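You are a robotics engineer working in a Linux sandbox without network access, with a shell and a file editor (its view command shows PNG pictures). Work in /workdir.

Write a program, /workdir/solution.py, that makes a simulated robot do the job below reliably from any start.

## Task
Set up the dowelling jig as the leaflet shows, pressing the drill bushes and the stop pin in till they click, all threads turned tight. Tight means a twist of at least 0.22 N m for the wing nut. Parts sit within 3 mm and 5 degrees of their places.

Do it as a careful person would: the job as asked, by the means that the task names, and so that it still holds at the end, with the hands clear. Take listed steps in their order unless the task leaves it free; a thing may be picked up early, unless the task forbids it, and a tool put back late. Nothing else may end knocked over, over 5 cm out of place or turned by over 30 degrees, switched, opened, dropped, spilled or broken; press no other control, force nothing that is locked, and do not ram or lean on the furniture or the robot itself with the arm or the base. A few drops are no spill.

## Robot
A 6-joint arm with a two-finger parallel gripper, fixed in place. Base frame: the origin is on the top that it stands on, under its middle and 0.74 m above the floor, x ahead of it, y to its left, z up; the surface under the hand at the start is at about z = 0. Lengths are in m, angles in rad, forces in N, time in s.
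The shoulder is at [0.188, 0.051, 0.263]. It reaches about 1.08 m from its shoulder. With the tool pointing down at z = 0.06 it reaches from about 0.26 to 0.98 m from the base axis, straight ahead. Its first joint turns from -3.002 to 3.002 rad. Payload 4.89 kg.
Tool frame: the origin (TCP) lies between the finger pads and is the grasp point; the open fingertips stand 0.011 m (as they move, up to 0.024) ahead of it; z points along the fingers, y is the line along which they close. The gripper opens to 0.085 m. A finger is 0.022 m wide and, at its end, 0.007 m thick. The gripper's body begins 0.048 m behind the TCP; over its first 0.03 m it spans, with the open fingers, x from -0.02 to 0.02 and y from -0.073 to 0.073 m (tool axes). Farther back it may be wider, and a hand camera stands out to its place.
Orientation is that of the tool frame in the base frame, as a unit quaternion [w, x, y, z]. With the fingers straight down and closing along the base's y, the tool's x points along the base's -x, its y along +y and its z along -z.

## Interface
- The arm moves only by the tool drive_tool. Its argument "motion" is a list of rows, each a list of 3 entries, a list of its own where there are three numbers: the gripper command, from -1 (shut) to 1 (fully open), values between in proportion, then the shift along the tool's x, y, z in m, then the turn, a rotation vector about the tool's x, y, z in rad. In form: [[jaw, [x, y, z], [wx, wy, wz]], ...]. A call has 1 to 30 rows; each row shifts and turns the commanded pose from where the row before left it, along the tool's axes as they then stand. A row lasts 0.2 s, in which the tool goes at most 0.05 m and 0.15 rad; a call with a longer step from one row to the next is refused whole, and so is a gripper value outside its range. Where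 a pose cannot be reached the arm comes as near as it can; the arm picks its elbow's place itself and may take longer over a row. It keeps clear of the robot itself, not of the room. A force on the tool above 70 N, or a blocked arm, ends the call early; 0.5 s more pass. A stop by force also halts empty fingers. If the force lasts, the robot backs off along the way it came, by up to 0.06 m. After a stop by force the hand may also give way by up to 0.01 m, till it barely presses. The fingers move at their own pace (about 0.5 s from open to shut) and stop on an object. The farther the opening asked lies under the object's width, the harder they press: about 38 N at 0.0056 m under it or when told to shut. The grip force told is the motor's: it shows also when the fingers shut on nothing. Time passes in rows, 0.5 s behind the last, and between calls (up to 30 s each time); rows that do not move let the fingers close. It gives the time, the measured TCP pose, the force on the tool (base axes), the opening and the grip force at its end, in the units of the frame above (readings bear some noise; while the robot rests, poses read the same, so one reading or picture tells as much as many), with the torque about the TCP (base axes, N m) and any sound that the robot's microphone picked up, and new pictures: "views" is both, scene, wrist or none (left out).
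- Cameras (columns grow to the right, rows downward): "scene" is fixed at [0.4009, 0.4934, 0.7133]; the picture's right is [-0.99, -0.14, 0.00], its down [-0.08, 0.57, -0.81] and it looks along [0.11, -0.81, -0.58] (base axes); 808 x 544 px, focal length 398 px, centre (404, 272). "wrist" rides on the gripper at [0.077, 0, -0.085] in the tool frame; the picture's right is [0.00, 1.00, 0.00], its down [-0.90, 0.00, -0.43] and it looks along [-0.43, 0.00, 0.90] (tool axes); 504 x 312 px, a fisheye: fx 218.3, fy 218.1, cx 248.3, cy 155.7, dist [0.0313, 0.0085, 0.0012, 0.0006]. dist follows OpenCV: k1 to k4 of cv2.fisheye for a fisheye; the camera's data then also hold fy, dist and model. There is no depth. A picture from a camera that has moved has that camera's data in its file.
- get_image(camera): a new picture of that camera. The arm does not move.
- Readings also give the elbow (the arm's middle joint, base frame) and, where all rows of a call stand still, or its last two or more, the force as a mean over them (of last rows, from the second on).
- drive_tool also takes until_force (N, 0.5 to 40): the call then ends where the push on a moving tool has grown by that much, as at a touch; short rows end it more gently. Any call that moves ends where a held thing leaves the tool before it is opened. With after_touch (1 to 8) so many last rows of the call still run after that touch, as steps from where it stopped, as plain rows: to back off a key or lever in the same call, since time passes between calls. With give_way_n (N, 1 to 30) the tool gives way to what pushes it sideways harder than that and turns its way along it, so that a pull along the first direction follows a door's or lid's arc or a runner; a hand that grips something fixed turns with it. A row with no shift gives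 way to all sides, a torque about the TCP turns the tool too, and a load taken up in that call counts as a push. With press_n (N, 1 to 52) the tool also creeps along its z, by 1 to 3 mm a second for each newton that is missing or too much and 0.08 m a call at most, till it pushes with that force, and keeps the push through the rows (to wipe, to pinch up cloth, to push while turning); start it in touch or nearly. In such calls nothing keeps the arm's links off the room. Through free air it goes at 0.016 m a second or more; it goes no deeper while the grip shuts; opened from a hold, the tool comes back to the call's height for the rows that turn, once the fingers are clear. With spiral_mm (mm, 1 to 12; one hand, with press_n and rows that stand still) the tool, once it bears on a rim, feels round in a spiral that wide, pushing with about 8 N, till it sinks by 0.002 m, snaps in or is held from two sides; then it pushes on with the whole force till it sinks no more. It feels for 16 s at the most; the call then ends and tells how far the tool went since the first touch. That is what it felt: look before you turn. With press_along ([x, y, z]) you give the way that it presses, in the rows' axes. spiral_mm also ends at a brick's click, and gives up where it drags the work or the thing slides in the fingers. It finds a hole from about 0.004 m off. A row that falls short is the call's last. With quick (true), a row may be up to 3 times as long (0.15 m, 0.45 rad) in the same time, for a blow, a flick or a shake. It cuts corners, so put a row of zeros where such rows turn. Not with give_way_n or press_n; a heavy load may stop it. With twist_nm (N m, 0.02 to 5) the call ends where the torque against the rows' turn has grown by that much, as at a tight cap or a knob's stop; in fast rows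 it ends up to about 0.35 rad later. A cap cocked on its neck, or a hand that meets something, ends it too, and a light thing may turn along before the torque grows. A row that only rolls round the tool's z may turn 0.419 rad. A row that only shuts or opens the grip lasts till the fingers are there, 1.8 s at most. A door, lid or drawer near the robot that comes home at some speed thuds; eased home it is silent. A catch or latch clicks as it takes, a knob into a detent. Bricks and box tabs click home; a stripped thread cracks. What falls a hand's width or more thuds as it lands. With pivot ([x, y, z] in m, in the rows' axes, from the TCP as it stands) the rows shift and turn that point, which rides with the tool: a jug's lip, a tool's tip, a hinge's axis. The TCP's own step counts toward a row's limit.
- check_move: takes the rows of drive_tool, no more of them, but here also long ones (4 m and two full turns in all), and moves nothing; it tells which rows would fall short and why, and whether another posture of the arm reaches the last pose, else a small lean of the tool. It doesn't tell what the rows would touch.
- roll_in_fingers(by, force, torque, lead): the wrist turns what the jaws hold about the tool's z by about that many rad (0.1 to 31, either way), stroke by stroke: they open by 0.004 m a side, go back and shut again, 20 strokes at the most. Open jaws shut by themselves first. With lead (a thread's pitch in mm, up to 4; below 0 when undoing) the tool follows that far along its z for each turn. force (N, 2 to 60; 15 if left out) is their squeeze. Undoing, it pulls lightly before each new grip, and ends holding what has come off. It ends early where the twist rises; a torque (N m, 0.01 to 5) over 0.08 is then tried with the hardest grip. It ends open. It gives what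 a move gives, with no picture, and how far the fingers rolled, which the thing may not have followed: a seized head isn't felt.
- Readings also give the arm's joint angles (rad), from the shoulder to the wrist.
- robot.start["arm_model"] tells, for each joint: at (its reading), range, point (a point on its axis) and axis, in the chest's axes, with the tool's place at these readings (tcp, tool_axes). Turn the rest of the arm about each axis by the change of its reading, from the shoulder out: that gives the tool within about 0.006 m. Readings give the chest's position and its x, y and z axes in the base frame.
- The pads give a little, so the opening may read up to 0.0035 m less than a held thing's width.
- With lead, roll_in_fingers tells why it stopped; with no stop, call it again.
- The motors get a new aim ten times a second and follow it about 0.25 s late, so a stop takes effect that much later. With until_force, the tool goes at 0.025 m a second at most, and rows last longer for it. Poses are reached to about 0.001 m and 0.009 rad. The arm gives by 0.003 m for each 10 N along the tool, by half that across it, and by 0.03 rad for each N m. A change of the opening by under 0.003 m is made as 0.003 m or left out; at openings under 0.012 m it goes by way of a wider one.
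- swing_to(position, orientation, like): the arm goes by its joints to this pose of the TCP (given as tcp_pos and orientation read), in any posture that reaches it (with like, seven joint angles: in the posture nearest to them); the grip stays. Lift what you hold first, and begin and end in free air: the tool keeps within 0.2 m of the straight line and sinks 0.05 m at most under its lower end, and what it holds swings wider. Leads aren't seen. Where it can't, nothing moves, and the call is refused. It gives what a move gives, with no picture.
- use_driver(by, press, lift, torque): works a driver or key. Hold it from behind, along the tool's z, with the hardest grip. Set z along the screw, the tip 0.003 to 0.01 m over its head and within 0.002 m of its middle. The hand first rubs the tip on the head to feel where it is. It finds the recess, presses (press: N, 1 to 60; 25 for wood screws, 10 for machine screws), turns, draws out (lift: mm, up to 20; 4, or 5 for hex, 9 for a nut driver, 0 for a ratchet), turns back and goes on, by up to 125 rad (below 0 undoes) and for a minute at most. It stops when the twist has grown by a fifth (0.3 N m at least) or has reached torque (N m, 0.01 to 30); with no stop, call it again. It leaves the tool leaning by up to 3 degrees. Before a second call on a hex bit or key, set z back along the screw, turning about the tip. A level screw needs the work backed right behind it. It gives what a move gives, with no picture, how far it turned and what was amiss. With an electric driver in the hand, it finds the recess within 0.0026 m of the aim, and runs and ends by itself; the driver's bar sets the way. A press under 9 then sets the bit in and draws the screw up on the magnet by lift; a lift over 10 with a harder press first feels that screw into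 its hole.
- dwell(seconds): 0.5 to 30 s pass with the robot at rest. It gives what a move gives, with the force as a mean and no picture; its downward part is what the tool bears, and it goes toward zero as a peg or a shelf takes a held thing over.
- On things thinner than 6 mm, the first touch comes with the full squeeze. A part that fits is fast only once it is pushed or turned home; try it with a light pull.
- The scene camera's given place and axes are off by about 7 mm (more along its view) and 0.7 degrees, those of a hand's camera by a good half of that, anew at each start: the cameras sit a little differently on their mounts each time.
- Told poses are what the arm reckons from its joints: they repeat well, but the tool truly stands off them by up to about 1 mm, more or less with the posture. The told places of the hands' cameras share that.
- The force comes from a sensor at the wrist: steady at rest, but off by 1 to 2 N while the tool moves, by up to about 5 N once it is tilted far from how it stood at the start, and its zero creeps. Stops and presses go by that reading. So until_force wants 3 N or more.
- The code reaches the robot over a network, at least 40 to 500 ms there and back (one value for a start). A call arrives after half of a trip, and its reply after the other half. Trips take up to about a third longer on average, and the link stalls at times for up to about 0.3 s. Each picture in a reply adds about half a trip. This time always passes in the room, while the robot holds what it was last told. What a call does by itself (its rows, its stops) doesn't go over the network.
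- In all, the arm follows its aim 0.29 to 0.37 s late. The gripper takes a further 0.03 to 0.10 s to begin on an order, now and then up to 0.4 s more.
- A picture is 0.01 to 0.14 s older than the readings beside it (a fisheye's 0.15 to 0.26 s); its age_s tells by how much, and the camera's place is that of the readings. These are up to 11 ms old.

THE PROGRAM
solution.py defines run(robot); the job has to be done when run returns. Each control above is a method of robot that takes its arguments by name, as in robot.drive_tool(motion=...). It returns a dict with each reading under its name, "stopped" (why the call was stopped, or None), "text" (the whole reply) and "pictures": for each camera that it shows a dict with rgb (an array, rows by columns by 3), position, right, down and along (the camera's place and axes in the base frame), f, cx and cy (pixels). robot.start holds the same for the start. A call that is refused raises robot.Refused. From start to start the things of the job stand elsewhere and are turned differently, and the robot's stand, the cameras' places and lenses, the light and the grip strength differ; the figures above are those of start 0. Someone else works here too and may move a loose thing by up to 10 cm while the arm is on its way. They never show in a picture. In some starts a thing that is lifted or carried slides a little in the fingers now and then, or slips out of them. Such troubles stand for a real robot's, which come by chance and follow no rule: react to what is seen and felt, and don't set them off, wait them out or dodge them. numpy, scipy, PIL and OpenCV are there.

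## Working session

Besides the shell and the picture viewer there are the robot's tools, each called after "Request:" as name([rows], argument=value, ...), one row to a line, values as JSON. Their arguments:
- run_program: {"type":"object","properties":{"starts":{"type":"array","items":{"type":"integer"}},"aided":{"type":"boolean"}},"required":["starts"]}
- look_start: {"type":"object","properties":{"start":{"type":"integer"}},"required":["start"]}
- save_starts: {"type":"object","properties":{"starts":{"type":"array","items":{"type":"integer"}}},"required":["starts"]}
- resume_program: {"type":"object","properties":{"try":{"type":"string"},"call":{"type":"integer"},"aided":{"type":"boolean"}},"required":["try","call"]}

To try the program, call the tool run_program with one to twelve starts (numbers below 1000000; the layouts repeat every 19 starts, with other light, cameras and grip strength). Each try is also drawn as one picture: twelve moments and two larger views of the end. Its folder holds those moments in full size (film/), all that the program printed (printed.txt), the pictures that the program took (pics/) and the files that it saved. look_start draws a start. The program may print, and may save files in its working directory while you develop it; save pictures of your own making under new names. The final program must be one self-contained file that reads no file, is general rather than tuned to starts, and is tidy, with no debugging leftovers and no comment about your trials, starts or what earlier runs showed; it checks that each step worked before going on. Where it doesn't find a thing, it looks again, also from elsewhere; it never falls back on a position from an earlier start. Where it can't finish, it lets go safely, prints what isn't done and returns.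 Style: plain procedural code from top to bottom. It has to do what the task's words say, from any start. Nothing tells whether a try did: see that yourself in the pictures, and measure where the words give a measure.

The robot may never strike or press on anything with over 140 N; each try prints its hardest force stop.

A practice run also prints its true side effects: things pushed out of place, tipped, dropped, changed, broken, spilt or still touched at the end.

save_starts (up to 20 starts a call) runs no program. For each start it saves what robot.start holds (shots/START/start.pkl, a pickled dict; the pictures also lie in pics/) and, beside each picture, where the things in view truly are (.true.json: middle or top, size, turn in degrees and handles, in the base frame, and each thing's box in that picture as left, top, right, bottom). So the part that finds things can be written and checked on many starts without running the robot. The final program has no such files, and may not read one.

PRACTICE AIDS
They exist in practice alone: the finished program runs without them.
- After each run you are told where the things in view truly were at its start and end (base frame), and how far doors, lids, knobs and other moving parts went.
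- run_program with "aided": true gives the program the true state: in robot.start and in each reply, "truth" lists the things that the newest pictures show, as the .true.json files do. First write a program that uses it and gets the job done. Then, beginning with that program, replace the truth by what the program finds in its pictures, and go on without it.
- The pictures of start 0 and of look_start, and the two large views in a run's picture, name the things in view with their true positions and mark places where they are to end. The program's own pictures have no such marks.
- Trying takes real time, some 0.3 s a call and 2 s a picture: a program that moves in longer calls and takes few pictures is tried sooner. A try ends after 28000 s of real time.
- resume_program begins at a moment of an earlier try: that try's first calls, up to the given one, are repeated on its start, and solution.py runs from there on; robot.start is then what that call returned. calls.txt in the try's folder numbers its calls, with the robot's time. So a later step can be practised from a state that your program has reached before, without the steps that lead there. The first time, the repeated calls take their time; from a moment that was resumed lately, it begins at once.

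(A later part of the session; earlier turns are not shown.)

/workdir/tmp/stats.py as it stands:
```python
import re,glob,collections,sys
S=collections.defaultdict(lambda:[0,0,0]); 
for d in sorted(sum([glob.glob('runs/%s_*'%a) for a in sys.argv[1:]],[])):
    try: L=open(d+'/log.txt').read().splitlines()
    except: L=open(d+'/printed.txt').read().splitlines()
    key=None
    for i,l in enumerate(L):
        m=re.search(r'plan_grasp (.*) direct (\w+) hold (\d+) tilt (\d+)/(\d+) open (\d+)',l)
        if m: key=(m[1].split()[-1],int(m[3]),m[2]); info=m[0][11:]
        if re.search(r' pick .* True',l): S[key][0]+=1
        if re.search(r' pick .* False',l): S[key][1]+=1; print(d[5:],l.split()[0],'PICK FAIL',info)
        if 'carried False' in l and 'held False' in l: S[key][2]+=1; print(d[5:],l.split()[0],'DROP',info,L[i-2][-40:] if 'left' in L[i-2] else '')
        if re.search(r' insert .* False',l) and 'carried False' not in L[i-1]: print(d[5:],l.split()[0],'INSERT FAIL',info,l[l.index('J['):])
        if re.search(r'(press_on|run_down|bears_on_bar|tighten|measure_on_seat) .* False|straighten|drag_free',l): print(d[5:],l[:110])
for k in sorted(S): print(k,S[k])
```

Request:
run_program(starts=[9517,11400,11402,11403,11404,11407,11411,11415,11417,11406,11405,11408])

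```text
start 9517: the program ran to its end; ended at 1445 s after 974 calls; force stops 0; side effects: none; picture: runs/051_start9517/film.png
truly, at the start (base frame, m): jig riser middle [0.394, -0.754, 0.012], turned 169.0 degrees; jig riser middle [0.426, -0.812, 0.012], turned 90.0 degrees; guide bar middle [0.353, -0.503, 0.011], turned -44.0 degrees; red drill bush middle [-0.057, -0.407, 0.012], turned 59.0 degrees; yellow drill bush middle [0.342, -0.348, 0.013], turned 49.0 degrees; blue drill bush middle [0.095, -0.233, 0.016], turned -153.0 degrees; stop pin middle [0.127, -0.592, 0.009], turned 104.0 degrees; wing nut middle [0.352, -0.421, 0.009], turned -69.0 degrees; wing nut middle [0.488, -0.464, 0.009], turned 159.0 degrees
truly, at the end (base frame, m): jig riser middle [0.168, -0.525, 0.03], turned 65.0 degrees; guide bar middle [0.246, -0.603, 0.053], turned 135.0 degrees; red drill bush middle [0.28, -0.637, 0.06], turned 32.0 degrees; yellow drill bush middle [0.246, -0.603, 0.06], turned 90.0 degrees; blue drill bush middle [0.213, -0.569, 0.06], turned -43.0 degrees; stop pin middle [0.329, -0.605, 0.023], turned 2.0 degrees; wing nut middle [0.324, -0.68, 0.075], turned 20.0 degrees; wing nut middle [0.169, -0.525, 0.075], turned -115.0 degrees; jig leaflet middle [0.153, -0.859, 0.133], turned 123.0 degrees
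The jig is set up.
real 1992 s

start 11400: the program ran to its end; ended at 1228 s after 695 calls; force stops 0; side effects: none; picture: runs/051_start11400/film.png
truly, at the start (base frame, m): jig riser middle [0.739, -0.314, 0.012], turned 135.0 degrees; jig riser middle [0.807, -0.18, 0.012], turned 9.0 degrees; guide bar middle [0.656, 0.046, 0.011], turned -57.0 degrees; red drill bush middle [0.497, -0.006, 0.012], turned 10.0 degrees; yellow drill bush middle [0.427, 0.005, 0.013], turned -18.0 degrees; blue drill bush middle [0.361, -0.118, 0.016], turned 166.0 degrees; wing nut middle [0.877, -0.036, 0.009], turned 55.0 degrees; wing nut middle [0.781, -0.12, 0.009], turned -139.0 degrees
truly, at the end (base frame, m): jig riser middle [0.66, -0.202, 0.03], turned 135.0 degrees; jig riser middle [0.44, -0.202, 0.03], turned -21.0 degrees; guide bar middle [0.551, -0.202, 0.053], turned -180.0 degrees; red drill bush middle [0.599, -0.202, 0.06], turned 0.0 degrees; yellow drill bush middle [0.551, -0.202, 0.06], turned 98.0 degrees; blue drill bush middle [0.503, -0.202, 0.06], turned 166.0 degrees; stop pin middle [0.61, -0.145, 0.023], turned 38.0 degrees; wing nut middle [0.44, -0.202, 0.075], turned -142.0 degrees; wing nut middle [0.66, -0.202, 0.075], turned -54.0 degrees; jig leaflet middle [0.476, -0.444, 0.133], turned -177.0 degrees
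The jig is set up.
real 1815 s

start 11402: the program ran to its end; ended at 1274 s after 744 calls; force stops 0; side effects: none; picture: runs/051_start11402/film.png
truly, at the start (base frame, m): jig riser middle [0.526, -0.132, 0.012], turned 171.0 degrees; jig riser middle [0.848, -0.272, 0.012], turned 69.0 degrees; guide bar middle [0.729, -0.159, 0.011], turned 114.0 degrees; red drill bush middle [0.171, -0.211, 0.012], turned 71.0 degrees; yellow drill bush middle [0.332, -0.353, 0.013], turned -103.0 degrees; blue drill bush middle [0.458, -0.376, 0.016], turned 59.0 degrees; stop pin middle [0.248, -0.33, 0.009], turned -80.0 degrees; wing nut middle [0.761, -0.319, 0.009], turned -156.0 degrees; wing nut middle [0.901, -0.216, 0.009], turned -38.0 degrees; jig leaflet middle [0.444, -0.552, 0.133], turned 176.0 degrees
truly, at the end (base frame, m): jig riser middle [0.66, -0.303, 0.03], turned 176.0 degrees; jig riser middle [0.44, -0.302, 0.03], turned 30.0 degrees; guide bar middle [0.55, -0.302, 0.053], turned -180.0 degrees; red drill bush middle [0.598, -0.302, 0.06], turned 165.0 degrees; yellow drill bush middle [0.55, -0.302, 0.06], turned 108.0 degrees; blue drill bush middle [0.502, -0.302, 0.06], turned 68.0 degrees; stop pin middle [0.61, -0.245, 0.023], turned 14.0 degrees; wing nut middle [0.44, -0.302, 0.075], turned 21.0 degrees; wing nut middle [0.66, -0.302, 0.075], turned -69.0 degrees; jig leaflet middle [0.444, -0.552, 0.133], turned 176.0 degrees
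The jig is set up.
real 1972 s

start 11403: the program ran to its end; ended at 1296 s after 807 calls; force stops 0; side effects: none; picture: runs/051_start11403/film.png
truly, at the start (base frame, m): jig riser middle [0.665, -0.533, 0.012], turned 26.0 degrees; jig riser middle [0.708, -0.484, 0.012], turned 11.0 degrees; guide bar middle [0.708, -0.161, 0.011], turned -64.0 degrees; red drill bush middle [0.302, -0.195, 0.012], turned 61.0 degrees; yellow drill bush middle [0.565, -0.026, 0.013], turned 174.0 degrees; blue drill bush middle [0.526, 0.02, 0.016], turned -32.0 degrees; stop pin middle [0.491, -0.418, 0.009], turned -176.0 degrees; wing nut middle [0.865, -0.557, 0.009], turned -93.0 degrees; wing nut middle [0.857, -0.339, 0.009], turned 98.0 degrees; jig leaflet middle [0.371, -0.55, 0.133], turned 128.0 degrees
truly, at the end (base frame, m): jig riser middle [0.451, -0.241, 0.03], turned 9.0 degrees; guide bar middle [0.529, -0.319, 0.053], turned 135.0 degrees; red drill bush middle [0.563, -0.353, 0.06], turned 106.0 degrees; yellow drill bush middle [0.529, -0.319, 0.06], turned 104.0 degrees; blue drill bush middle [0.495, -0.285, 0.06], turned -71.0 degrees; stop pin middle [0.612, -0.322, 0.023], turned 16.0 degrees; wing nut middle [0.451, -0.242, 0.075], turned -152.0 degrees; wing nut middle [0.607, -0.397, 0.075], turned -129.0 degrees; jig leaflet middle [0.371, -0.55, 0.133], turned 128.0 degrees
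The jig is set up.
real 2000 s

start 11404: the program ran to its end; ended at 1050 s after 612 calls; force stops 0; side effects: none; picture: runs/051_start11404/film.png
truly, at the start (base frame, m): jig riser middle [0.78, -0.33, 0.012], turned 32.0 degrees; jig riser middle [0.947, -0.365, 0.012], turned 61.0 degrees; guide bar middle [0.528, -0.169, 0.011], turned 0.0 degrees; red drill bush middle [0.362, -0.381, 0.012], turned 10.0 degrees; yellow drill bush middle [0.382, -0.025, 0.013], turned -160.0 degrees; blue drill bush middle [0.498, -0.042, 0.016], turned 159.0 degrees; stop pin middle [0.207, -0.255, 0.009], turned 76.0 degrees; wing nut middle [0.87, -0.157, 0.009], turned 48.0 degrees; wing nut middle [0.581, -0.054, 0.009], turned 142.0 degrees
truly, at the end (base frame, m): jig riser middle [0.66, -0.303, 0.03], turned 43.0 degrees; jig riser middle [0.439, -0.301, 0.03], turned 31.0 degrees; guide bar middle [0.55, -0.302, 0.053], turned 180.0 degrees; red drill bush middle [0.598, -0.303, 0.06], turned 149.0 degrees; yellow drill bush middle [0.55, -0.302, 0.06], turned 120.0 degrees; blue drill bush middle [0.502, -0.302, 0.06], turned 130.0 degrees; stop pin middle [0.61, -0.245, 0.023], turned 106.0 degrees; wing nut middle [0.44, -0.302, 0.075], turned -164.0 degrees; wing nut middle [0.66, -0.302, 0.075], turned 21.0 degrees; jig leaflet middle [0.439, -0.548, 0.133], turned -174.0 degrees
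The jig is set up.
real 1631 s

start 11407: the program ran to its end; ended at 1895 s after 1007 calls; force stops 0; side effects: none; picture: runs/051_start11407/film.png
truly, at the start (base frame, m): jig riser middle [0.478, 0.055, 0.012], turned -63.0 degrees; jig riser middle [0.297, -0.084, 0.012], turned 52.0 degrees; guide bar middle [0.515, -0.185, 0.011], turned -176.0 degrees; red drill bush middle [0.719, -0.229, 0.012], turned -66.0 degrees; yellow drill bush middle [0.792, 0.046, 0.013], turned -149.0 degrees; blue drill bush middle [0.874, 0.042, 0.016], turned -55.0 degrees; stop pin middle [0.941, -0.194, 0.009], turned 27.0 degrees; wing nut middle [0.411, 0.055, 0.009], turned -147.0 degrees; wing nut middle [0.368, -0.308, 0.009], turned 113.0 degrees; jig leaflet middle [0.5, 0.229, 0.133], turned 7.0 degrees
truly, at the end (base frame, m): jig riser middle [0.49, -0.048, 0.03], turned -77.0 degrees; jig riser middle [0.711, -0.048, 0.03], turned 90.0 degrees; guide bar middle [0.6, -0.048, 0.053], turned 0.0 degrees; red drill bush middle [0.552, -0.048, 0.06], turned -75.0 degrees; yellow drill bush middle [0.6, -0.048, 0.06], turned -45.0 degrees; blue drill bush middle [0.648, -0.049, 0.06], turned -71.0 degrees; stop pin middle [0.54, -0.105, 0.023], turned -10.0 degrees; wing nut middle [0.49, -0.048, 0.075], turned -176.0 degrees; wing nut middle [0.71, -0.048, 0.075], turned 110.0 degrees; jig leaflet middle [0.5, 0.229, 0.133], turned 7.0 degrees
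The jig is set up.
real 2679 s

start 11411: the program ran to its end; ended at 1373 s after 648 calls; force stops 0; side effects: none; picture: runs/051_start11411/film.png
truly, at the start (base frame, m): jig riser middle [0.785, -0.136, 0.012], turned -34.0 degrees; jig riser middle [0.849, -0.242, 0.012], turned -24.0 degrees; guide bar middle [0.636, -0.035, 0.011], turned -118.0 degrees; red drill bush middle [0.434, -0.125, 0.012], turned -39.0 degrees; yellow drill bush middle [0.347, -0.133, 0.013], turned -155.0 degrees; blue drill bush middle [0.209, -0.251, 0.016], turned 21.0 degrees; stop pin middle [0.315, -0.367, 0.009], turned -62.0 degrees; wing nut middle [0.578, -0.386, 0.009], turned -82.0 degrees; wing nut middle [0.957, -0.354, 0.009], turned -118.0 degrees; jig leaflet middle [0.547, -0.556, 0.133], turned 174.0 degrees
truly, at the end (base frame, m): jig riser middle [0.71, -0.302, 0.03], turned -30.0 degrees; jig riser middle [0.49, -0.302, 0.03], turned -40.0 degrees; guide bar middle [0.6, -0.302, 0.053], turned 180.0 degrees; red drill bush middle [0.648, -0.302, 0.06], turned 91.0 degrees; yellow drill bush middle [0.6, -0.302, 0.06], turned 120.0 degrees; blue drill bush middle [0.552, -0.301, 0.06], turned 54.0 degrees; stop pin middle [0.66, -0.245, 0.023], turned 33.0 degrees; wing nut middle [0.71, -0.302, 0.075], turned -84.0 degrees; wing nut middle [0.49, -0.302, 0.075], turned -123.0 degrees; jig leaflet middle [0.547, -0.556, 0.133], turned 174.0 degrees
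The jig is set up.
real 1916 s

start 11415: the program ran to its end; ended at 1421 s after 752 calls; force stops 0; side effects: none; picture: runs/051_start11415/film.png
truly, at the start (base frame, m): jig riser middle [0.661, -0.386, 0.012], turned -169.0 degrees; jig riser middle [0.922, -0.093, 0.012], turned 39.0 degrees; guide bar middle [0.6, -0.077, 0.011], turned 34.0 degrees; red drill bush middle [0.361, -0.382, 0.012], turned 156.0 degrees; yellow drill bush middle [0.426, -0.243, 0.013], turned 82.0 degrees; blue drill bush middle [0.435, -0.106, 0.016], turned -2.0 degrees; stop pin middle [0.33, -0.134, 0.009], turned 55.0 degrees; wing nut middle [0.829, -0.271, 0.009], turned -179.0 degrees; wing nut middle [0.893, -0.212, 0.009], turned -78.0 degrees
truly, at the end (base frame, m): jig riser middle [0.49, -0.302, 0.03], turned 172.0 degrees; jig riser middle [0.711, -0.302, 0.03], turned 17.0 degrees; guide bar middle [0.6, -0.302, 0.053], turned -180.0 degrees; red drill bush middle [0.648, -0.302, 0.06], turned -120.0 degrees; yellow drill bush middle [0.6, -0.302, 0.06], turned 74.0 degrees; blue drill bush middle [0.552, -0.302, 0.06], turned -20.0 degrees; stop pin middle [0.66, -0.245, 0.023], turned 103.0 degrees; wing nut middle [0.71, -0.302, 0.075], turned 15.0 degrees; wing nut middle [0.49, -0.302, 0.075], turned -85.0 degrees; jig leaflet middle [0.629, -0.589, 0.133], turned -176.0 degrees
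The jig is set up.
real 2046 s

start 11417: the program ran to its end; ended at 1257 s after 703 calls; force stops 0; side effects: none; picture: runs/051_start11417/film.png
truly, at the start (base frame, m): jig riser middle [0.394, -0.754, 0.012], turned 169.0 degrees; jig riser middle [0.426, -0.812, 0.012], turned 90.0 degrees; guide bar middle [0.353, -0.503, 0.011], turned -44.0 degrees; red drill bush middle [-0.057, -0.407, 0.012], turned 59.0 degrees; yellow drill bush middle [0.342, -0.348, 0.013], turned 49.0 degrees; blue drill bush middle [0.095, -0.233, 0.016], turned -153.0 degrees; stop pin middle [0.127, -0.592, 0.009], turned 104.0 degrees; wing nut middle [0.352, -0.421, 0.009], turned -69.0 degrees; wing nut middle [0.488, -0.464, 0.009], turned 159.0 degrees
truly, at the end (base frame, m): jig riser middle [0.324, -0.68, 0.03], turned 153.0 degrees; jig riser middle [0.169, -0.524, 0.03], turned 72.0 degrees; guide bar middle [0.246, -0.602, 0.053], turned 135.0 degrees; red drill bush middle [0.28, -0.636, 0.06], turned 120.0 degrees; yellow drill bush middle [0.246, -0.602, 0.06], turned 89.0 degrees; blue drill bush middle [0.212, -0.568, 0.06], turned -23.0 degrees; stop pin middle [0.329, -0.605, 0.023], turned -31.0 degrees; wing nut middle [0.324, -0.68, 0.075], turned 4.0 degrees; wing nut middle [0.169, -0.525, 0.075], turned -125.0 degrees; jig leaflet middle [0.153, -0.859, 0.133], turned 123.0 degrees
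The jig is set up.
real 1865 s

start 11406: the program ran to its end; ended at 1816 s after 873 calls; force stops 0; side effects: none; picture: runs/051_start11406/film.png
truly, at the start (base frame, m): jig riser middle [0.192, -0.83, 0.012], turned 175.0 degrees; guide bar middle [0.289, -0.6, 0.011], turned -90.0 degrees; red drill bush middle [0.218, -0.218, 0.012], turned 68.0 degrees; yellow drill bush middle [0.251, -0.581, 0.013], turned -89.0 degrees; blue drill bush middle [0.379, -0.537, 0.016], turned -62.0 degrees; stop pin middle [0.297, -0.314, 0.009], turned -60.0 degrees
truly, at the end (base frame, m): guide bar middle [0.147, -0.6, 0.053], turned 90.0 degrees; red drill bush middle [0.147, -0.648, 0.06], turned 60.0 degrees; yellow drill bush middle [0.147, -0.6, 0.06], turned 150.0 degrees; blue drill bush middle [0.147, -0.552, 0.06], turned -91.0 degrees; stop pin middle [0.204, -0.66, 0.023], turned -45.0 degrees; wing nut middle [0.147, -0.49, 0.075], turned 166.0 degrees; wing nut middle [0.147, -0.71, 0.075], turned -40.0 degrees; jig leaflet middle [-0.116, -0.549, 0.133], turned 96.0 degrees
The jig is set up.
real 2428 s

start 11405: the program ran to its end; ended at 1134 s after 670 calls; force stops 0; side effects: none; picture: runs/051_start11405/film.png
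truly, at the start (base frame, m): jig riser middle [0.781, -0.44, 0.012], turned 4.0 degrees; jig riser middle [0.565, -0.025, 0.012], turned -138.0 degrees; guide bar middle [0.596, -0.148, 0.011], turned -4.0 degrees; red drill bush middle [0.503, -0.062, 0.012], turned -69.0 degrees; yellow drill bush middle [0.437, -0.388, 0.013], turned -118.0 degrees; blue drill bush middle [0.369, -0.204, 0.016], turned 76.0 degrees; stop pin middle [0.363, -0.321, 0.009], turned -97.0 degrees; wing nut middle [0.552, -0.392, 0.009], turned 34.0 degrees; wing nut middle [0.753, -0.049, 0.009], turned 73.0 degrees
truly, at the end (base frame, m): jig riser middle [0.439, -0.302, 0.03], turned -17.0 degrees; guide bar middle [0.55, -0.302, 0.053], turned -180.0 degrees; red drill bush middle [0.598, -0.302, 0.06], turned 106.0 degrees; yellow drill bush middle [0.55, -0.302, 0.06], turned 136.0 degrees; blue drill bush middle [0.502, -0.303, 0.06], turned 81.0 degrees; stop pin middle [0.61, -0.245, 0.023], turned 51.0 degrees; wing nut middle [0.66, -0.302, 0.075], turned 56.0 degrees; wing nut middle [0.44, -0.302, 0.075], turned 153.0 degrees; jig leaflet middle [0.605, -0.592, 0.133], turned -176.0 degrees
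The jig is set up.
real 1713 s

start 11408: the program ran to its end; ended at 1406 s after 862 calls; force stops 0; side effects: none; picture: runs/051_start11408/film.png
truly, at the start (base frame, m): jig riser middle [0.394, 0.073, 0.012], turned 168.0 degrees; jig riser middle [0.295, -0.212, 0.012], turned 77.0 degrees; guide bar middle [0.439, -0.368, 0.011], turned -81.0 degrees; red drill bush middle [0.683, -0.348, 0.012], turned 19.0 degrees; yellow drill bush middle [0.792, -0.397, 0.02], turned -178.0 degrees; blue drill bush middle [0.724, -0.556, 0.016], turned -55.0 degrees; stop pin middle [0.746, -0.487, 0.009], turned 45.0 degrees; wing nut middle [0.246, -0.117, 0.009], turned 53.0 degrees; wing nut middle [0.407, -0.009, 0.009], turned -77.0 degrees; jig leaflet middle [0.738, 0.027, 0.133], turned -33.0 degrees; layout dye tin middle [0.721, 0.195, 0.568], turned -43.0 degrees
truly, at the end (base frame, m): jig riser middle [0.679, -0.254, 0.03], turned 163.0 degrees; jig riser middle [0.524, -0.098, 0.03], turned 119.0 degrees; guide bar middle [0.602, -0.175, 0.053], turned -45.0 degrees; red drill bush middle [0.568, -0.141, 0.06], turned -8.0 degrees; yellow drill bush middle [0.602, -0.175, 0.06], turned -171.0 degrees; blue drill bush middle [0.636, -0.209, 0.06], turned -39.0 degrees; stop pin middle [0.52, -0.173, 0.023], turned -139.0 degrees; wing nut middle [0.525, -0.098, 0.075], turned 155.0 degrees; wing nut middle [0.68, -0.253, 0.075], turned -118.0 degrees; jig leaflet middle [0.738, 0.027, 0.133], turned -33.0 degrees
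The jig is set up.
real 2028 s
```

```bash
cd /workdir; cp -r src tmp/src_051; python3 tmp/stats.py 051 2>&1 | cut -c1-220 | head -120
```

```text
051_start11400 617 PICK FAIL stop pin direct False hold 2 tilt 0/90 open 12
051_start11405 128 PICK FAIL riser direct True hold 0 tilt 0/0 open 12
051_start11406 633 DROP yellow bush direct True hold 0 tilt 30/60 open 12 d in row 7: the held thing left the tool
051_start11407  604  1126s    press_on stop pin False J[-60.2 -33.2  32.1] tilt 0 
051_start11407  830  1560s    press_on stop pin False J[-60.4 -25.1  29.1] tilt 1 
051_start11408 95 PICK FAIL riser direct True hold 0 tilt 15/15 open 12
051_start11408 179 DROP riser direct True hold 0 tilt 0/0 open 12 d in row 7: the held thing left the tool
051_start11408 578 PICK FAIL red bush direct False hold 3 tilt 0/90 open 12
051_start11408 604 PICK FAIL red bush direct False hold 6 tilt 0/90 open 12
051_start11408 790 DROP stop pin direct True hold 0 tilt 30/60 open 12 d in row 1: the held thing left the tool
051_start11415 469 INSERT FAIL red bush direct True hold 0 tilt 45/45 open 12 J[-44.4  23.9  74.6] tilt 0 
051_start11415 665 PICK FAIL blue bush direct True hold 0 tilt 0/0 open 12
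('bar', 0, 'True') [10, 0, 0]
('bar', 1, 'True') [1, 0, 0]
('bar', 5, 'True') [1, 0, 0]
('bush', 0, 'False') [8, 0, 0]
('bush', 0, 'True') [38, 1, 1]
('bush', 3, 'False') [0, 1, 0]
('bush', 4, 'False') [5, 0, 0]
('bush', 6, 'False') [1, 1, 0]
('nut', 0, 'False') [7, 0, 0]
('nut', 0, 'True') [24, 0, 0]
('nut', 4, 'False') [2, 0, 0]
('pin', 0, 'False') [6, 0, 0]
('pin', 0, 'True') [15, 0, 1]
('pin', 2, 'False') [0, 1, 0]
('pin', 4, 'False') [1, 0, 0]
('pin', 5, 'False') [1, 0, 0]
('riser', 0, 'True') [25, 2, 1]
```

View /workdir/runs/051_start9517/film.png

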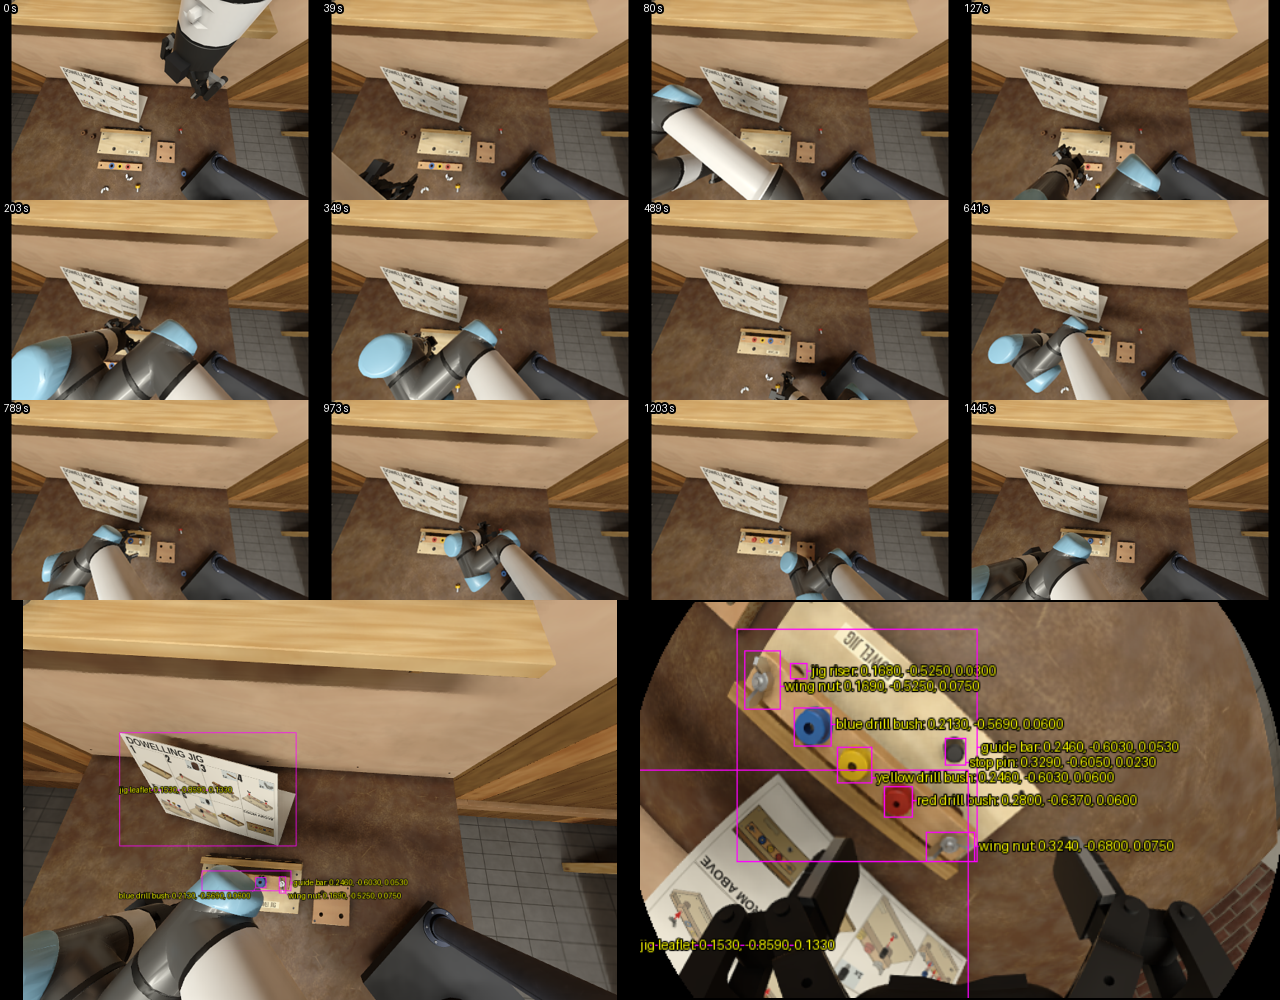

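```bash
cd /workdir && awk '/fit stop pin/{f=1} f' runs/051_start11407/log.txt | cut -c1-250
```

```text
 564  1060s  > fit stop pin
 574  1072s    inspect stop pin 0.41 n2 J[ 341.9 -121.8    9. ] tilt 90
 574  1072s   plan_grasp stop pin direct True hold 0 tilt 30/60 open 12  
 583  1085s    . {'until_force': 5} z 26.7 F [-1.1, -2.5, 1.1] Tz 0.18 w 30.4 q -0.86 stopped in row 19: the force on the tool changed by as much as was asked
 586  1094s   pick stop pin True J[ 341.6 -121.6   68.3] tilt 90 sc 0.41
 591  1103s    carried True held True
 593  1104s    . {'until_force': 5} z 50.6 F [1.3, -0.1, 0.0] Tz 0.08 w 18.1 q 0.01 stopped in row 9: the force on the tool changed by as much as was asked
 594  1107s    . {'press_n': 8} z 49.3 F [-0.3, -0.4, 7.8] Tz 0.09 w 18.1 q 0.01 
 594  1108s   insert stop pin True J[-60.2 -33.2  32.1] tilt 0 
 602  1119s     . {'until_force': 4} z 77.8 F [-1.4, -1.0, 0.5] Tz 0.0 w 0.0 q 0.03 stopped in row 17: the force on the tool changed by as much as was asked
 604  1126s    press_on stop pin False J[-60.2 -33.2  32.1] tilt 0 
 604  1126s   press_home stop pin False J[-60. -33.  37.] tilt 0 
 619  1153s    inspect stop pin 0.28 n3 J[-61.3 -35.7  33.6] tilt 9
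 634  1175s    candidates stop pin 1  
 649  1227s    inspect stop pin 0.29 n3 J[-60.3 -28.8  34.3] tilt 20
 689  1279s    candidates stop pin 3  
 704  1339s    inspect stop pin 0.28 n3 J[-63.8 -35.3  32.3] tilt 16
 714  1366s    inspect stop pin 0.00 n0 no pose
 724  1385s    inspect stop pin 0.00 n0 no pose
 799  1470s    candidates stop pin 0  
 799  1470s   plan_grasp stop pin direct True hold 0 tilt 5/15 open 12  
 812  1519s   pick stop pin True J[-60.5 -28.6  94.2] tilt 20 sc 0.36
 816  1522s    carried True held True
 818  1523s    . {'until_force': 5} z 59.6 F [-0.3, -1.4, 0.9] Tz 0.03 w 17.6 q 1.20 stopped in row 8: the force on the tool changed by as much as was asked
 819  1525s    . {'press_n': 8} z 59.6 F [-1.8, 0.1, 8.4] Tz -0.01 w 17.6 q 1.21 
 820  1527s    . {'press_n': 8, 'spiral_mm': 4} z 53.7 F [-1.5, -0.6, 3.1] Tz 0.07 w 17.6 q 1.15 stopped in row 3: it sank and bears again, or is held from two sides the tool went since the first touch: [-0.0019, 0.0075, -0.006]
 820  1541s   insert stop pin True J[-60.4 -25.1  29.1] tilt 1 
 830  1560s    press_on stop pin False J[-60.4 -25.1  29.1] tilt 1 
 830  1560s   press_home stop pin False J[-60. -33.  37.] tilt 0 
 840  1574s    inspect stop pin 0.00 n0 no pose
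 855  1594s    candidates stop pin 5  
 870  1650s    inspect stop pin 0.34 n3 J[-55.8 -11.4  27. ] tilt 90
 885  1684s    inspect stop pin 0.31 n3 J[-56.  -11.4  27. ] tilt 90
 890  1698s    inspect stop pin 0.00 n0 no pose
 930  1742s    candidates stop pin 2  
 940  1786s    inspect stop pin 0.36 n2 J[-55.8 -12.3  27. ] tilt 90
 940  1786s   plan_grasp stop pin direct False hold 0 tilt 15/105 open 12  
 951  1804s   pick stop pin True J[-55.9 -12.1  87. ] tilt 90 sc 0.36
 955  1809s    carried True held True
 957  1810s    . {'until_force': 4} z 28.8 F [-0.9, -1.6, 1.4] Tz 0.04 w 17.6 q 1.16 stopped in row 12: the force on the tool changed by as much as was asked
 960  1818s   set_down stop pin None J[ -89.7 -200.2    9.5] tilt 90 
 970  1830s    inspect stop pin 0.45 n2 J[ -89.5 -200.1    9. ] tilt 90
 970  1830s   plan_grasp stop pin direct True hold 0 tilt 30/60 open 12  
 979  1841s    . {'until_force': 5} z 26.3 F [0.2, 0.2, 2.1] Tz -0.05 w 30.4 q 1.51 stopped in row 19: the force on the tool changed by as much as was asked
 982  1850s   pick stop pin True J[ -89.8 -199.7   68.3] tilt 90 sc 0.45
 986  1856s    carried True held True
 988  1858s    . {'until_force': 5} z 52.1 F [1.3, -1.2, 0.3] Tz 0.14 w 17.6 q 0.43 stopped in row 8: the force on the tool changed by as much as was asked
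 989  1860s    . {'press_n': 8} z 51.8 F [2.6, -1.3, 5.9] Tz 0.07 w 17.6 q 0.42 
 990  1861s    . {'press_n': 8, 'spiral_mm': 4} z 47.9 F [-0.9, -0.7, 1.7] Tz 0.11 w 17.6 q 0.43 stopped in row 3: it sank and bears again, or is held from two sides the tool went since the first touch: [0.0011, 0.0, -0.0039]
 990  1868s   insert stop pin True J[-59.2 -33.1  30.5] tilt 1 
 998  1879s     . {'until_force': 4} z 72.4 F [-0.7, -1.6, 1.4] Tz 0.04 w 0.0 q 0.55 stopped in row 19: the force on the tool changed by as much as was asked
 999  1883s     . {'press_n': 15} z 71.9 F [-2.3, -0.8, 13.7] Tz 0.04 w 0.0 q 0.55 
1000  1885s     . {'press_n': 28} z 70.0 F [-3.9, 0.4, 25.9] Tz 0.03 w 0.0 q 0.55 
1001  1887s     . {'press_n': 40} z 66.1 F [-8.5, 1.7, 39.0] Tz 0.04 w 0.0 q 0.55  heard: snap
1003  1892s    press_on stop pin True J[-59.2 -33.1  30.5] tilt 1 
1003  1892s   press_home stop pin True J[-60. -33.  23.] tilt 0 
1003  1892s  fit stop pin True J[-60. -33.  23.] tilt 0 
```

```bash
cd /workdir && for d in runs/051_*; do echo $d CHK $(grep -c CHK $d/log.txt) snaps $(grep -c "heard: snap" $d/log.txt) thud $(grep -c thud $d/log.txt) crack $(grep -c crack $d/log.txt) tight $(grep -c "tighten wing nut True" $d/log.txt) refused $(grep -c REFUSED $d/log.txt); done; grep "CHK\|travel failed" runs/051_start9517/log.txt | cut -c1-170 | head -20
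```

```text
runs/051_start11400 CHK 0 snaps 4 thud 0 crack 0 tight 2 refused 0
runs/051_start11402 CHK 0 snaps 4 thud 0 crack 0 tight 2 refused 0
runs/051_start11403 CHK 0 snaps 4 thud 0 crack 0 tight 2 refused 0
runs/051_start11404 CHK 0 snaps 4 thud 0 crack 0 tight 2 refused 0
runs/051_start11405 CHK 0 snaps 4 thud 0 crack 0 tight 2 refused 0
runs/051_start11406 CHK 0 snaps 4 thud 0 crack 0 tight 2 refused 0
runs/051_start11407 CHK 0 snaps 4 thud 0 crack 0 tight 2 refused 0
runs/051_start11408 CHK 0 snaps 4 thud 0 crack 0 tight 2 refused 0
runs/051_start11411 CHK 0 snaps 4 thud 0 crack 0 tight 2 refused 0
runs/051_start11415 CHK 0 snaps 4 thud 0 crack 0 tight 2 refused 0
runs/051_start11417 CHK 0 snaps 4 thud 0 crack 0 tight 2 refused 0
runs/051_start9517 CHK 256 snaps 4 thud 0 crack 0 tight 2 refused 3
  12    10s   CHK would fall short: row 2, 3, 4, 5, 6, 7, 8, 9, 10, 11, 12, 13, 14, 15, 16, 17 (row 2: joint 4 at its end (1 is 
  13    10s   CHK would fall short: row 2, 3, 4, 5, 6, 7, 8, 9, 10, 11, 12, 13, 14, 15, 16, 17 (row 2: joint 4 at its end (1 is 
  14    10s   CHK would fall short: row 2, 3, 4, 5, 6, 7, 8, 9, 10, 11, 12, 13, 14, 15, 16, 17 (row 2: joint 4 at its end (1 is 
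  15    10s   CHK would fall short: row 2, 3, 4, 5, 6, 7, 8, 9, 10, 11, 12, 13, 14, 15, 16, 17 (row 2: joint 4 at its end (1 is 
  15    10s   travel failed [ 215.64 -551.16  220.03] [-1.62  0.24  1.95  2.3   1.38  2.06]
  16    10s   CHK would fall short: row 2, 3, 4, 5, 6, 7, 8, 9, 10, 11, 12, 13, 14, 15, 16, 17, 18, 19 (row 2: joint 4 at its en
  17    10s   CHK would fall short: row 2, 3, 4, 5, 6, 7, 8, 9, 10, 11, 12, 13, 14, 15, 16, 17, 18, 19 (row 2: joint 4 at its en
  18    10s   CHK would fall short: row 2, 3, 4, 5, 6, 7, 8, 9, 10, 11, 12, 13, 14, 15, 16, 17, 18, 19 (row 2: joint 4 at its en
  19    10s   CHK would fall short: row 2, 3, 4, 5, 6, 7, 8, 9, 10, 11, 12, 13, 14, 15, 16, 17, 18, 19 (row 2: joint 4 at its en
  19    10s   travel failed [ 237.15 -530.43  220.03] [-1.54  0.2   2.04  2.43  1.47  2.66]
  20    10s   CHK would fall short: row 2, 3, 4, 5, 6, 7, 8, 9, 10, 11, 12, 13, 14, 15, 16, 17 (row 2: joint 4 at its end (1 is 
  21    10s   CHK would fall short: row 2, 3, 4, 5, 6, 7, 8, 9, 10, 11, 12, 13, 14, 15, 16, 17 (row 2: joint 4 at its end (1 is 
  22    10s   CHK would fall short: row 2, 3, 4, 5, 6, 7, 8, 9, 10, 11, 12, 13, 14, 15, 16, 17 (row 2: joint 4 at its end (1 is 
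  23    10s   CHK would fall short: row 2, 3, 4, 5, 6, 7, 8, 9, 10, 11, 12, 13, 14, 15, 16, 17 (row 2: joint 4 at its end (1 is 
  23    10s   travel failed [ 240.39 -536.87  222.76] [-1.49  0.22  2.01  2.44  1.57  2.16]
  24    10s   CHK would fall short: row 1, 2, 3, 4, 5, 6, 7, 8, 9, 10, 11, 12, 13, 14, 15, 16, 17 (row 1: joint 4 at its end (1 
  25    10s   CHK would fall short: row 1, 2, 3, 4, 5, 6, 7, 8, 9, 10, 11, 12, 13, 14, 15, 16, 17 (row 1: joint 4 at its end (1 
  26    10s   CHK would fall short: row 1, 2, 3, 4, 5, 6, 7, 8, 9, 10, 11, 12, 13, 14, 15, 16, 17 (row 1: joint 4 at its end (1 
  27    10s   CHK would fall short: row 1, 2, 3, 4, 5, 6, 7, 8, 9, 10, 11, 12, 13, 14, 15, 16, 17 (row 1: joint 4 at its end (1 
  28    10s   CHK would fall short: row 3, 4, 5, 6, 7, 8, 9, 10, 11, 12, 13, 14, 15, 16, 17 (row 3: joint 4 at its end (1 is at 
```

```bash
cd /workdir && grep -n "REFUSED\|find_jig" runs/051_start9517/log.txt | cut -c1-200; sed -n '1,12p;266,285p' runs/051_start9517/calls.txt; echo; for f in runs/0[345]*_start*/log.txt; do grep -A6 "insert stop pin True" $f | grep -m2 "insert stop pin True\|until_force" | tr '\n' ' ' | sed -E "s/.*J\[([^]]*)\] tilt ([0-9]+).* z ([0-9.]+) F.*/\1 | \2 | \3/" | sed "s|^|$(dirname $f | cut -c6-) |"; echo; done | grep . | sort -k8 -n | cut -c1-100
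```

```text
1:   1     0s   REFUSED swing_to it found no way there; nothing moved
2:   2     0s   REFUSED swing_to it found no way there; nothing moved
3:   3     0s   REFUSED swing_to it found no way there; nothing moved
266: 277    98s  find_jig  False  
267: 319   167s  find_jig  True  
1 1.0 s get_image
2 2.2 s drive_tool
3 2.5 s get_image
4 4.2 s check_move
5 7.5 s drive_tool
6 8.7 s swing_to
7 9.8 s drive_tool
8 10.0 s get_image
9 10.9 s check_move
10 11.2 s check_move
11 11.4 s check_move
12 11.7 s check_move
266 91.0 s check_move
267 91.3 s check_move
268 91.5 s check_move
269 91.8 s check_move
270 92.2 s check_move
271 96.1 s drive_tool
272 97.2 s swing_to
273 98.3 s drive_tool
274 98.6 s get_image
275 102.2 s swing_to
276 106.8 s swing_to
277 110.5 s swing_to
278 110.8 s get_image
279 112.1 s drive_tool
280 112.4 s get_image
281 114.6 s check_move
282 116.9 s drive_tool
283 118.0 s swing_to
284 119.2 s drive_tool
285 119.4 s get_image

045_start9506 -60.3 -33.   25.4 | 1 | 67.4
043_start7610 -60.2 -34.1  28.2 | 1 | 70.7
035_start2291 -60.3 -33.1  28.1 | 0 | 70.8
051_start11400 -60.5 -33.5  28.1 | 1 | 70.8
035_start2281 -59.9 -34.   29.1 | 2 | 70.9
043_start7603 -59.3 -33.   27.9 | 1 | 70.9
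035_start2292 -59.7 -33.3  30.1 | 1 | 71.1
035_start2286 -60.2 -33.8  28.6 | 1 | 71.2
043_start7613 -60.1 -33.2  28.5 | 1 | 71.2
051_start11411 -60.6 -33.9  28.3 | 1 | 71.2
041_start5705 -59.5 -32.3  29.2 | 1 | 71.4
045_start9518 -60.3 -33.3  29.1 | 1 | 71.4
051_start11404 -59.6 -33.8  27.9 | 1 | 71.4
041_start5703 -60.2 -33.1  29.5 | 0 | 71.5
041_start5708 -60.2 -33.1  29.9 | 0 | 71.5
035_start2290 -59.8 -32.7  27.7 | 0 | 71.6
045_start9505 -59.8 -33.3  29.  | 1 | 71.6
043_start7608 -60.4 -33.5  28.9 | 1 | 71.7
045_start9510 -59.4 -33.6  27.7 | 2 | 71.7
035_start2295 -60.  -32.4  31.2 | 0 | 71.8
045_start9514 -59.4 -33.3  29.1 | 0 | 71.8
051_start11408 -59.7 -33.   30.6 | 0 | 71.8
045_start9509 -59.7 -33.4  29.7 | 0 | 72.0
041_start5709 -58.8 -32.5  29.4 | 0 | 72.1
051_start11403 -60.4 -32.9  30.4 | 0 | 72.1
045_start9516 -59.7 -33.5  31.5 | 0 | 72.2
041_start5718 -60.5 -33.4  30.4 | 0 | 72.3
045_start9512 -60.3 -33.8  28.8 | 1 | 72.3
045_start9501 -60.1 -32.5  29.8 | 0 | 72.5
043_start7618 -59.3 -32.8  30.5 | 0 | 72.6
043_start7607 -59.3 -31.6  27.3 | 1 | 72.7
051_start11417 -60.4 -32.9  29.9 | 0 | 72.7
041_start5702 -59.8 -32.9  31.1 | 0 | 73.0
041_start5704 -59.2 -33.   30.2 | 0 | 73.0
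043_start7614 -60.  -33.3  30.3 | 0 | 73.1
051_start11415 -60.2 -32.7  31.2 | 0 | 73.1
035_start2294 -59.3 -33.   29.9 | 0 | 73.2
041_start5711 -59.9 -32.7  31.1 | 0 | 73.2
043_start7612 -60.1 -32.5  30.7 | 0 | 73.2
043_start7600 -59.9 -33.3  30.8 | 0 | 73.3
041_start5700 -59.7 -33.5  31.1 | 0 | 73.4
035_start2293 -60.6 -33.   30.2 | 0 | 73.5
043_start7606 -59.8 -32.9  30.9 | 0 | 73.6
041_start5715 -59.4 -32.9  30.9 | 0 | 73.7
045_start9508 -60.5 -33.4  30.7 | 0 | 73.7
035_start2296 -59.9 -32.6  31.2 | 0 | 73.9
051_start11405 -60.3 -32.9  31.7 | 0 | 73.9
051_start11402 -59.6 -33.4  31.6 | 0 | 74.2
041_start5707 -60.3 -33.1  31.4 | 0 | 74.9
051_start11406 -60.3 -32.8  32.  | 0 | 75.2
043_start7601 -59.  -33.3  32.  | 0 | 75.3
045_start9513 -60.9 -33.1  31.1 | 0 | 75.4
051_start9517 -60.5 -32.8  31.7 | 0 | 76.1
051_start11407 -60.2 -33.2  32.1 | 0 | 77.8
```

```bash
cd /workdir && cat tmp/ov.py; ls runs/051_start11407/pics | grep png | awk -F_ '$1>575 && $1<660' | tr '\n' ' '
```

```text
import sys,os; sys.path.insert(0,'/workdir/tmp')
from lib import *
g=load(*ALL); globals().update(g)
def crop(job,v,P,half=.05,size=420,solids=(),label=''):
    W=spot(job.jig,np.array(P)/1000); c=project(v,W); r=half*v.focal[0]/np.linalg.norm(W-v.pose[:3,3]); k=size/2/r
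    M=np.float32([[k,0,size/2-c[0]*k],[0,k,size/2-c[1]*k]])
    o=np.uint8(np.clip(cv2.warpAffine(v.rgb[...,::-1].copy(),M,(size,size),flags=cv2.INTER_CUBIC)*1.3,0,255))
    for s in solids:
        for q in project(v,edges_of([s],.004)[:,:3]): cv2.circle(o,np.int32((q-c)*k+size/2).tolist(),1,(0,255,0),-1)
    cv2.putText(o,label,(5,20),0,.6,(0,255,0),1); return o
def sheet(ims,n=3):
    while len(ims)%n: ims.append(0*ims[0])
    cv2.imwrite('/workdir/tmp/a.png',np.vstack([np.hstack(ims[i:i+n]) for i in range(0,len(ims),n)]))
if __name__=='__main__':
    r=sys.argv[1]; job=run_job(g,r); ims=[]
    for a in sys.argv[2:]:
        ns,P=a.split('@'); P=[float(x) for x in P.split(',')]
        ims+=[crop(job,run_view(g,job,r,int(n)),P[:3],P[3]/1000 if len(P)>3 else .05,solids=[moved(s,job.jig) for s in (PLATE,FENCE)],label=n) for n in ns.split(',')]
    sheet(ims)
580_wrist.png 585_wrist.png 591_wrist.png 624_wrist.png 629_wrist.png 635_wrist.png 
```

```bash
cd /workdir && for r in 051_start9517 045_start9513 043_start7601 051_start11406 041_start5707 051_start11402 051_start11405 035_start2296 045_start9508 041_start5715 045_start9516 035_start2295; do echo == $r; grep -B5 -A6 "insert stop pin True" runs/$r/log.txt | grep -v "carried\|pick\|press_home\|press_on\|fit " | sed -E "s/stopped in row [0-9]+: the force on the tool changed by as much as was asked//; s/the tool went since the first touch//" | cut -c12-210; done
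```

```text
== 051_start9517
    . {'until_force': 5} z 24.5 F [-0.7, -1.0, 1.5] Tz -0.07 w 30.0 q -0.30 
    . {'until_force': 5} z 52.2 F [-1.6, -1.2, 1.3] Tz -0.12 w 18.1 q 2.43 
    . {'press_n': 8} z 51.4 F [-1.0, -1.5, 7.5] Tz -0.14 w 18.1 q 2.43 
   insert stop pin True J[-60.5 -32.8  31.7] tilt 0 
     . {'until_force': 4} z 76.1 F [0.1, 0.0, 1.1] Tz 0.02 w 0.0 q 0.21 
     . {'press_n': 15} z 71.5 F [-0.1, 1.9, 10.9] Tz 0.02 w 0.0 q 0.21 
     . {'press_n': 28} z 65.7 F [-1.4, 7.2, 23.6] Tz 0.01 w 0.0 q 0.21  heard: snap
== 045_start9513
   plan_grasp stop pin direct True hold 0 tilt 30/60 open 12  
    . {'until_force': 5} z 26.0 F [-0.5, -0.4, 2.2] Tz 0.03 w 30.4 q 0.46 
    . {'until_force': 5} z 49.3 F [0.8, -2.8, -1.5] Tz 0.12 w 17.9 q 0.24 
   insert stop pin True J[-60.9 -33.1  31.1] tilt 0 
     . {'until_force': 4} z 75.4 F [0.0, -0.5, 1.2] Tz 0.01 w 0.0 q -0.12 
     . {'press_n': 15} z 71.0 F [-0.8, 0.2, 11.6] Tz 0.02 w 0.0 q -0.12 
     . {'press_n': 28} z 65.9 F [-2.9, 2.4, 26.9] Tz -0.01 w 0.0 q -0.12  heard: snap
== 043_start7601
   plan_grasp stop pin direct True hold 0 tilt 30/60 open 8  
    . {'until_force': 5} z 53.8 F [0.9, -0.5, -1.3] Tz -0.01 w 17.9 q -0.44 
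    . {'press_n': 8} z 50.1 F [-0.1, 1.1, 7.0] Tz 0.0 w 17.9 q -0.44 
   insert stop pin True J[-59.  -33.3  32. ] tilt 0 | err [ 0.   0.1 -0. ] true tilt 1 
     . {'until_force': 4} z 75.3 F [1.1, -0.2, -0.1] Tz 0.04 w 0.0 q 0.04 
     . {'press_n': 15} z 71.7 F [-1.3, 0.5, 13.8] Tz 0.03 w 0.0 q 0.04 
     . {'press_n': 28} z 66.1 F [-3.0, 1.6, 18.6] Tz 0.03 w 0.0 q 0.04  heard: snap
== 051_start11406
    . {'until_force': 5} z 26.0 F [0.9, -0.5, 1.6] Tz -0.04 w 30.1 q -0.13 
    . {'until_force': 5} z 49.6 F [-0.8, -2.5, -0.1] Tz -0.23 w 17.6 q -0.47 
    . {'press_n': 8} z 48.9 F [-0.8, -0.9, 8.3] Tz -0.16 w 17.6 q -0.47 
   insert stop pin True J[-60.3 -32.8  32. ] tilt 0 
     . {'until_force': 4} z 75.2 F [1.0, -1.1, 1.8] Tz 0.01 w 0.0 q 0.02 
     . {'press_n': 15} z 71.7 F [1.1, 0.5, 11.8] Tz 0.01 w 0.0 q 0.02 
     . {'press_n': 28} z 66.0 F [2.1, 5.1, 18.8] Tz 0.0 w 0.0 q 0.02  heard: snap
== 041_start5707
    . {'until_force': 5} z 26.4 F [-0.4, 0.4, 1.5] Tz -0.02 w 29.5 q -0.87 
    . {'until_force': 5} z 52.0 F [1.6, 0.0, -0.5] Tz 0.09 w 18.0 q 0.01 
    . {'press_n': 8} z 48.6 F [1.1, 0.6, 4.8] Tz 0.11 w 18.0 q 0.01 
   insert stop pin True J[-60.3 -33.1  31.4] tilt 0 
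     . {'until_force': 4} z 74.9 F [-0.7, 0.0, 0.5] Tz 0.02 w 0.0 q -0.22 
     . {'press_n': 15} z 70.9 F [-1.8, 1.2, 12.9] Tz 0.03 w 0.0 q -0.22 
     . {'press_n': 28} z 66.0 F [-6.4, 3.1, 25.0] Tz 0.02 w 0.0 q -0.22  heard: snap
== 051_start11402
   plan_grasp stop pin direct True hold 0 tilt 30/60 open 12  
    . {'until_force': 5} z 25.7 F [-0.5, -2.4, 1.3] Tz 0.09 w 30.0 q 0.19 
    . {'until_force': 5} z 49.3 F [-0.6, 1.8, -4.2] Tz 0.12 w 17.6 q -0.54 
   insert stop pin True J[-59.6 -33.4  31.6] tilt 0 
     . {'until_force': 4} z 74.2 F [-0.5, 0.0, 1.0] Tz -0.03 w 0.0 q 0.41 
     . {'press_n': 15} z 71.0 F [-0.4, -0.4, 12.5] Tz -0.02 w 0.0 q 0.40 
     . {'press_n': 28} z 65.8 F [-6.9, 3.6, 24.9] Tz -0.01 w 0.0 q 0.40  heard: snap
== 051_start11405
   plan_grasp stop pin direct True hold 0 tilt 30/60 open 12  
    . {'until_force': 5} z 25.6 F [0.8, -0.6, 0.2] Tz 0.01 w 30.4 q 0.24 
    . {'until_force': 5} z 49.1 F [1.6, 1.6, -4.3] Tz 0.15 w 18.0 q -0.54 
   insert stop pin True J[-60.3 -32.9  31.7] tilt 0 
     . {'until_force': 4} z 73.9 F [0.4, 0.0, 0.2] Tz 0.0 w 0.0 q 0.41 
     . {'press_n': 15} z 70.0 F [-1.2, 1.4, 12.3] Tz 0.0 w 0.0 q 0.41 
     . {'press_n': 28} z 65.7 F [-7.8, 5.2, 27.1] Tz 0.01 w 0.0 q 0.41  heard: snap
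== 035_start2296
    . {'until_force': 5} z 26.0 F [-0.2, 0.3, -0.3] Tz -0.04 w 29.6 q 0.68 
    . {'until_force': 5} z 50.0 F [-2.0, 1.1, -0.1] Tz 0.24 w 18.0 q -0.37 
    . {'press_n': 8} z 48.7 F [-2.8, 0.8, 7.3] Tz 0.21 w 18.0 q -0.37 
   insert stop pin True J[-59.9 -32.6  31.2] tilt 0 | err [-0.1 -0.2  0.2] true tilt 0 
     . {'until_force': 4} z 73.9 F [0.2, 0.4, 1.2] Tz 0.0 w 0.0 q -0.12 
     . {'press_n': 15} z 71.2 F [-1.4, 1.7, 12.7] Tz 0.0 w 0.0 q -0.12 
     . {'press_n': 28} z 66.0 F [-8.7, 3.2, 26.3] Tz -0.02 w 0.0 q -0.12  heard: snap
== 045_start9508
    . {'until_force': 5} z 26.6 F [-1.5, 0.2, 2.4] Tz 0.03 w 29.6 q -1.72 
    . {} z 70.0 F [2.3, -1.9, 0.7] Tz 0.32 w 18.0 q 0.24 
    . {'until_force': 5} z 48.1 F [2.1, -1.4, -3.8] Tz 0.32 w 18.0 q 0.24 
   insert stop pin True J[-60.5 -33.4  30.7] tilt 0 
     . {'until_force': 4} z 73.7 F [0.6, 0.9, 0.3] Tz 0.05 w 0.0 q -0.11 
     . {'press_n': 15} z 70.3 F [-2.0, 1.9, 13.2] Tz 0.06 w 0.0 q -0.11 
     . {'press_n': 28} z 66.2 F [-6.0, 5.1, 28.3] Tz 0.07 w 0.0 q -0.11  heard: snap
== 041_start5715
   plan_grasp stop pin direct True hold 0 tilt 30/60 open 12  
    . {'until_force': 5} z 25.9 F [1.2, -1.8, 0.2] Tz 0.21 w 30.5 q -2.41 
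    . {'until_force': 5} z 48.5 F [-1.4, -0.2, -0.6] Tz -0.01 w 18.0 q -2.48 
   insert stop pin True J[-59.4 -32.9  30.9] tilt 0 
     . {} z 107.6 F [0.7, -0.2, 0.2] Tz 0.02 w 85.2 q 0.19 
     . {'until_force': 4} z 73.7 F [0.6, 0.0, 0.3] Tz 0.01 w 0.0 q 0.19 
     . {'press_n': 15} z 70.3 F [-0.8, 1.0, 13.1] Tz 0.04 w 0.0 q 0.19 
     . {'press_n': 28} z 65.9 F [-3.4, 5.0, 27.5] Tz 0.05 w 0.0 q 0.19  heard: snap
== 045_start9516
   plan_grasp stop pin direct True hold 0 tilt 30/60 open 12  
    . {'until_force': 5} z 26.0 F [0.1, -0.7, 1.1] Tz 0.05 w 30.0 q -0.86 
    . {'until_force': 5} z 49.1 F [-1.5, 1.5, -3.8] Tz 0.22 w 18.1 q -0.38 
   insert stop pin True J[-59.7 -33.5  31.5] tilt 0 
     . {'until_force': 4} z 72.2 F [0.0, 0.2, 0.3] Tz 0.02 w 0.0 q -0.12 
     . {'press_n': 15} z 70.0 F [-2.4, 0.5, 13.7] Tz 0.02 w 0.0 q -0.12 
     . {'press_n': 28} z 66.1 F [-8.9, 2.7, 28.8] Tz 0.02 w 0.0 q -0.12  heard: snap
== 035_start2295
   plan_grasp stop pin direct True hold 0 tilt 30/60 open 12  
    . {'until_force': 5} z 25.7 F [-1.0, 0.2, 1.6] Tz -0.05 w 30.5 q -2.41 
    . {'until_force': 5} z 48.5 F [1.3, -0.9, -4.2] Tz -0.06 w 18.0 q -2.46 
   insert stop pin True J[-60.  -32.4  31.2] tilt 0 | err [-0.1 -0.7  0.2] true tilt 1 
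     . {'until_force': 4} z 71.8 F [0.3, -0.4, 0.2] Tz 0.03 w 0.0 q 0.45 
     . {'press_n': 15} z 66.6 F [0.4, 1.2, 9.9] Tz 0.03 w 0.0 q 0.45  heard: snap
```

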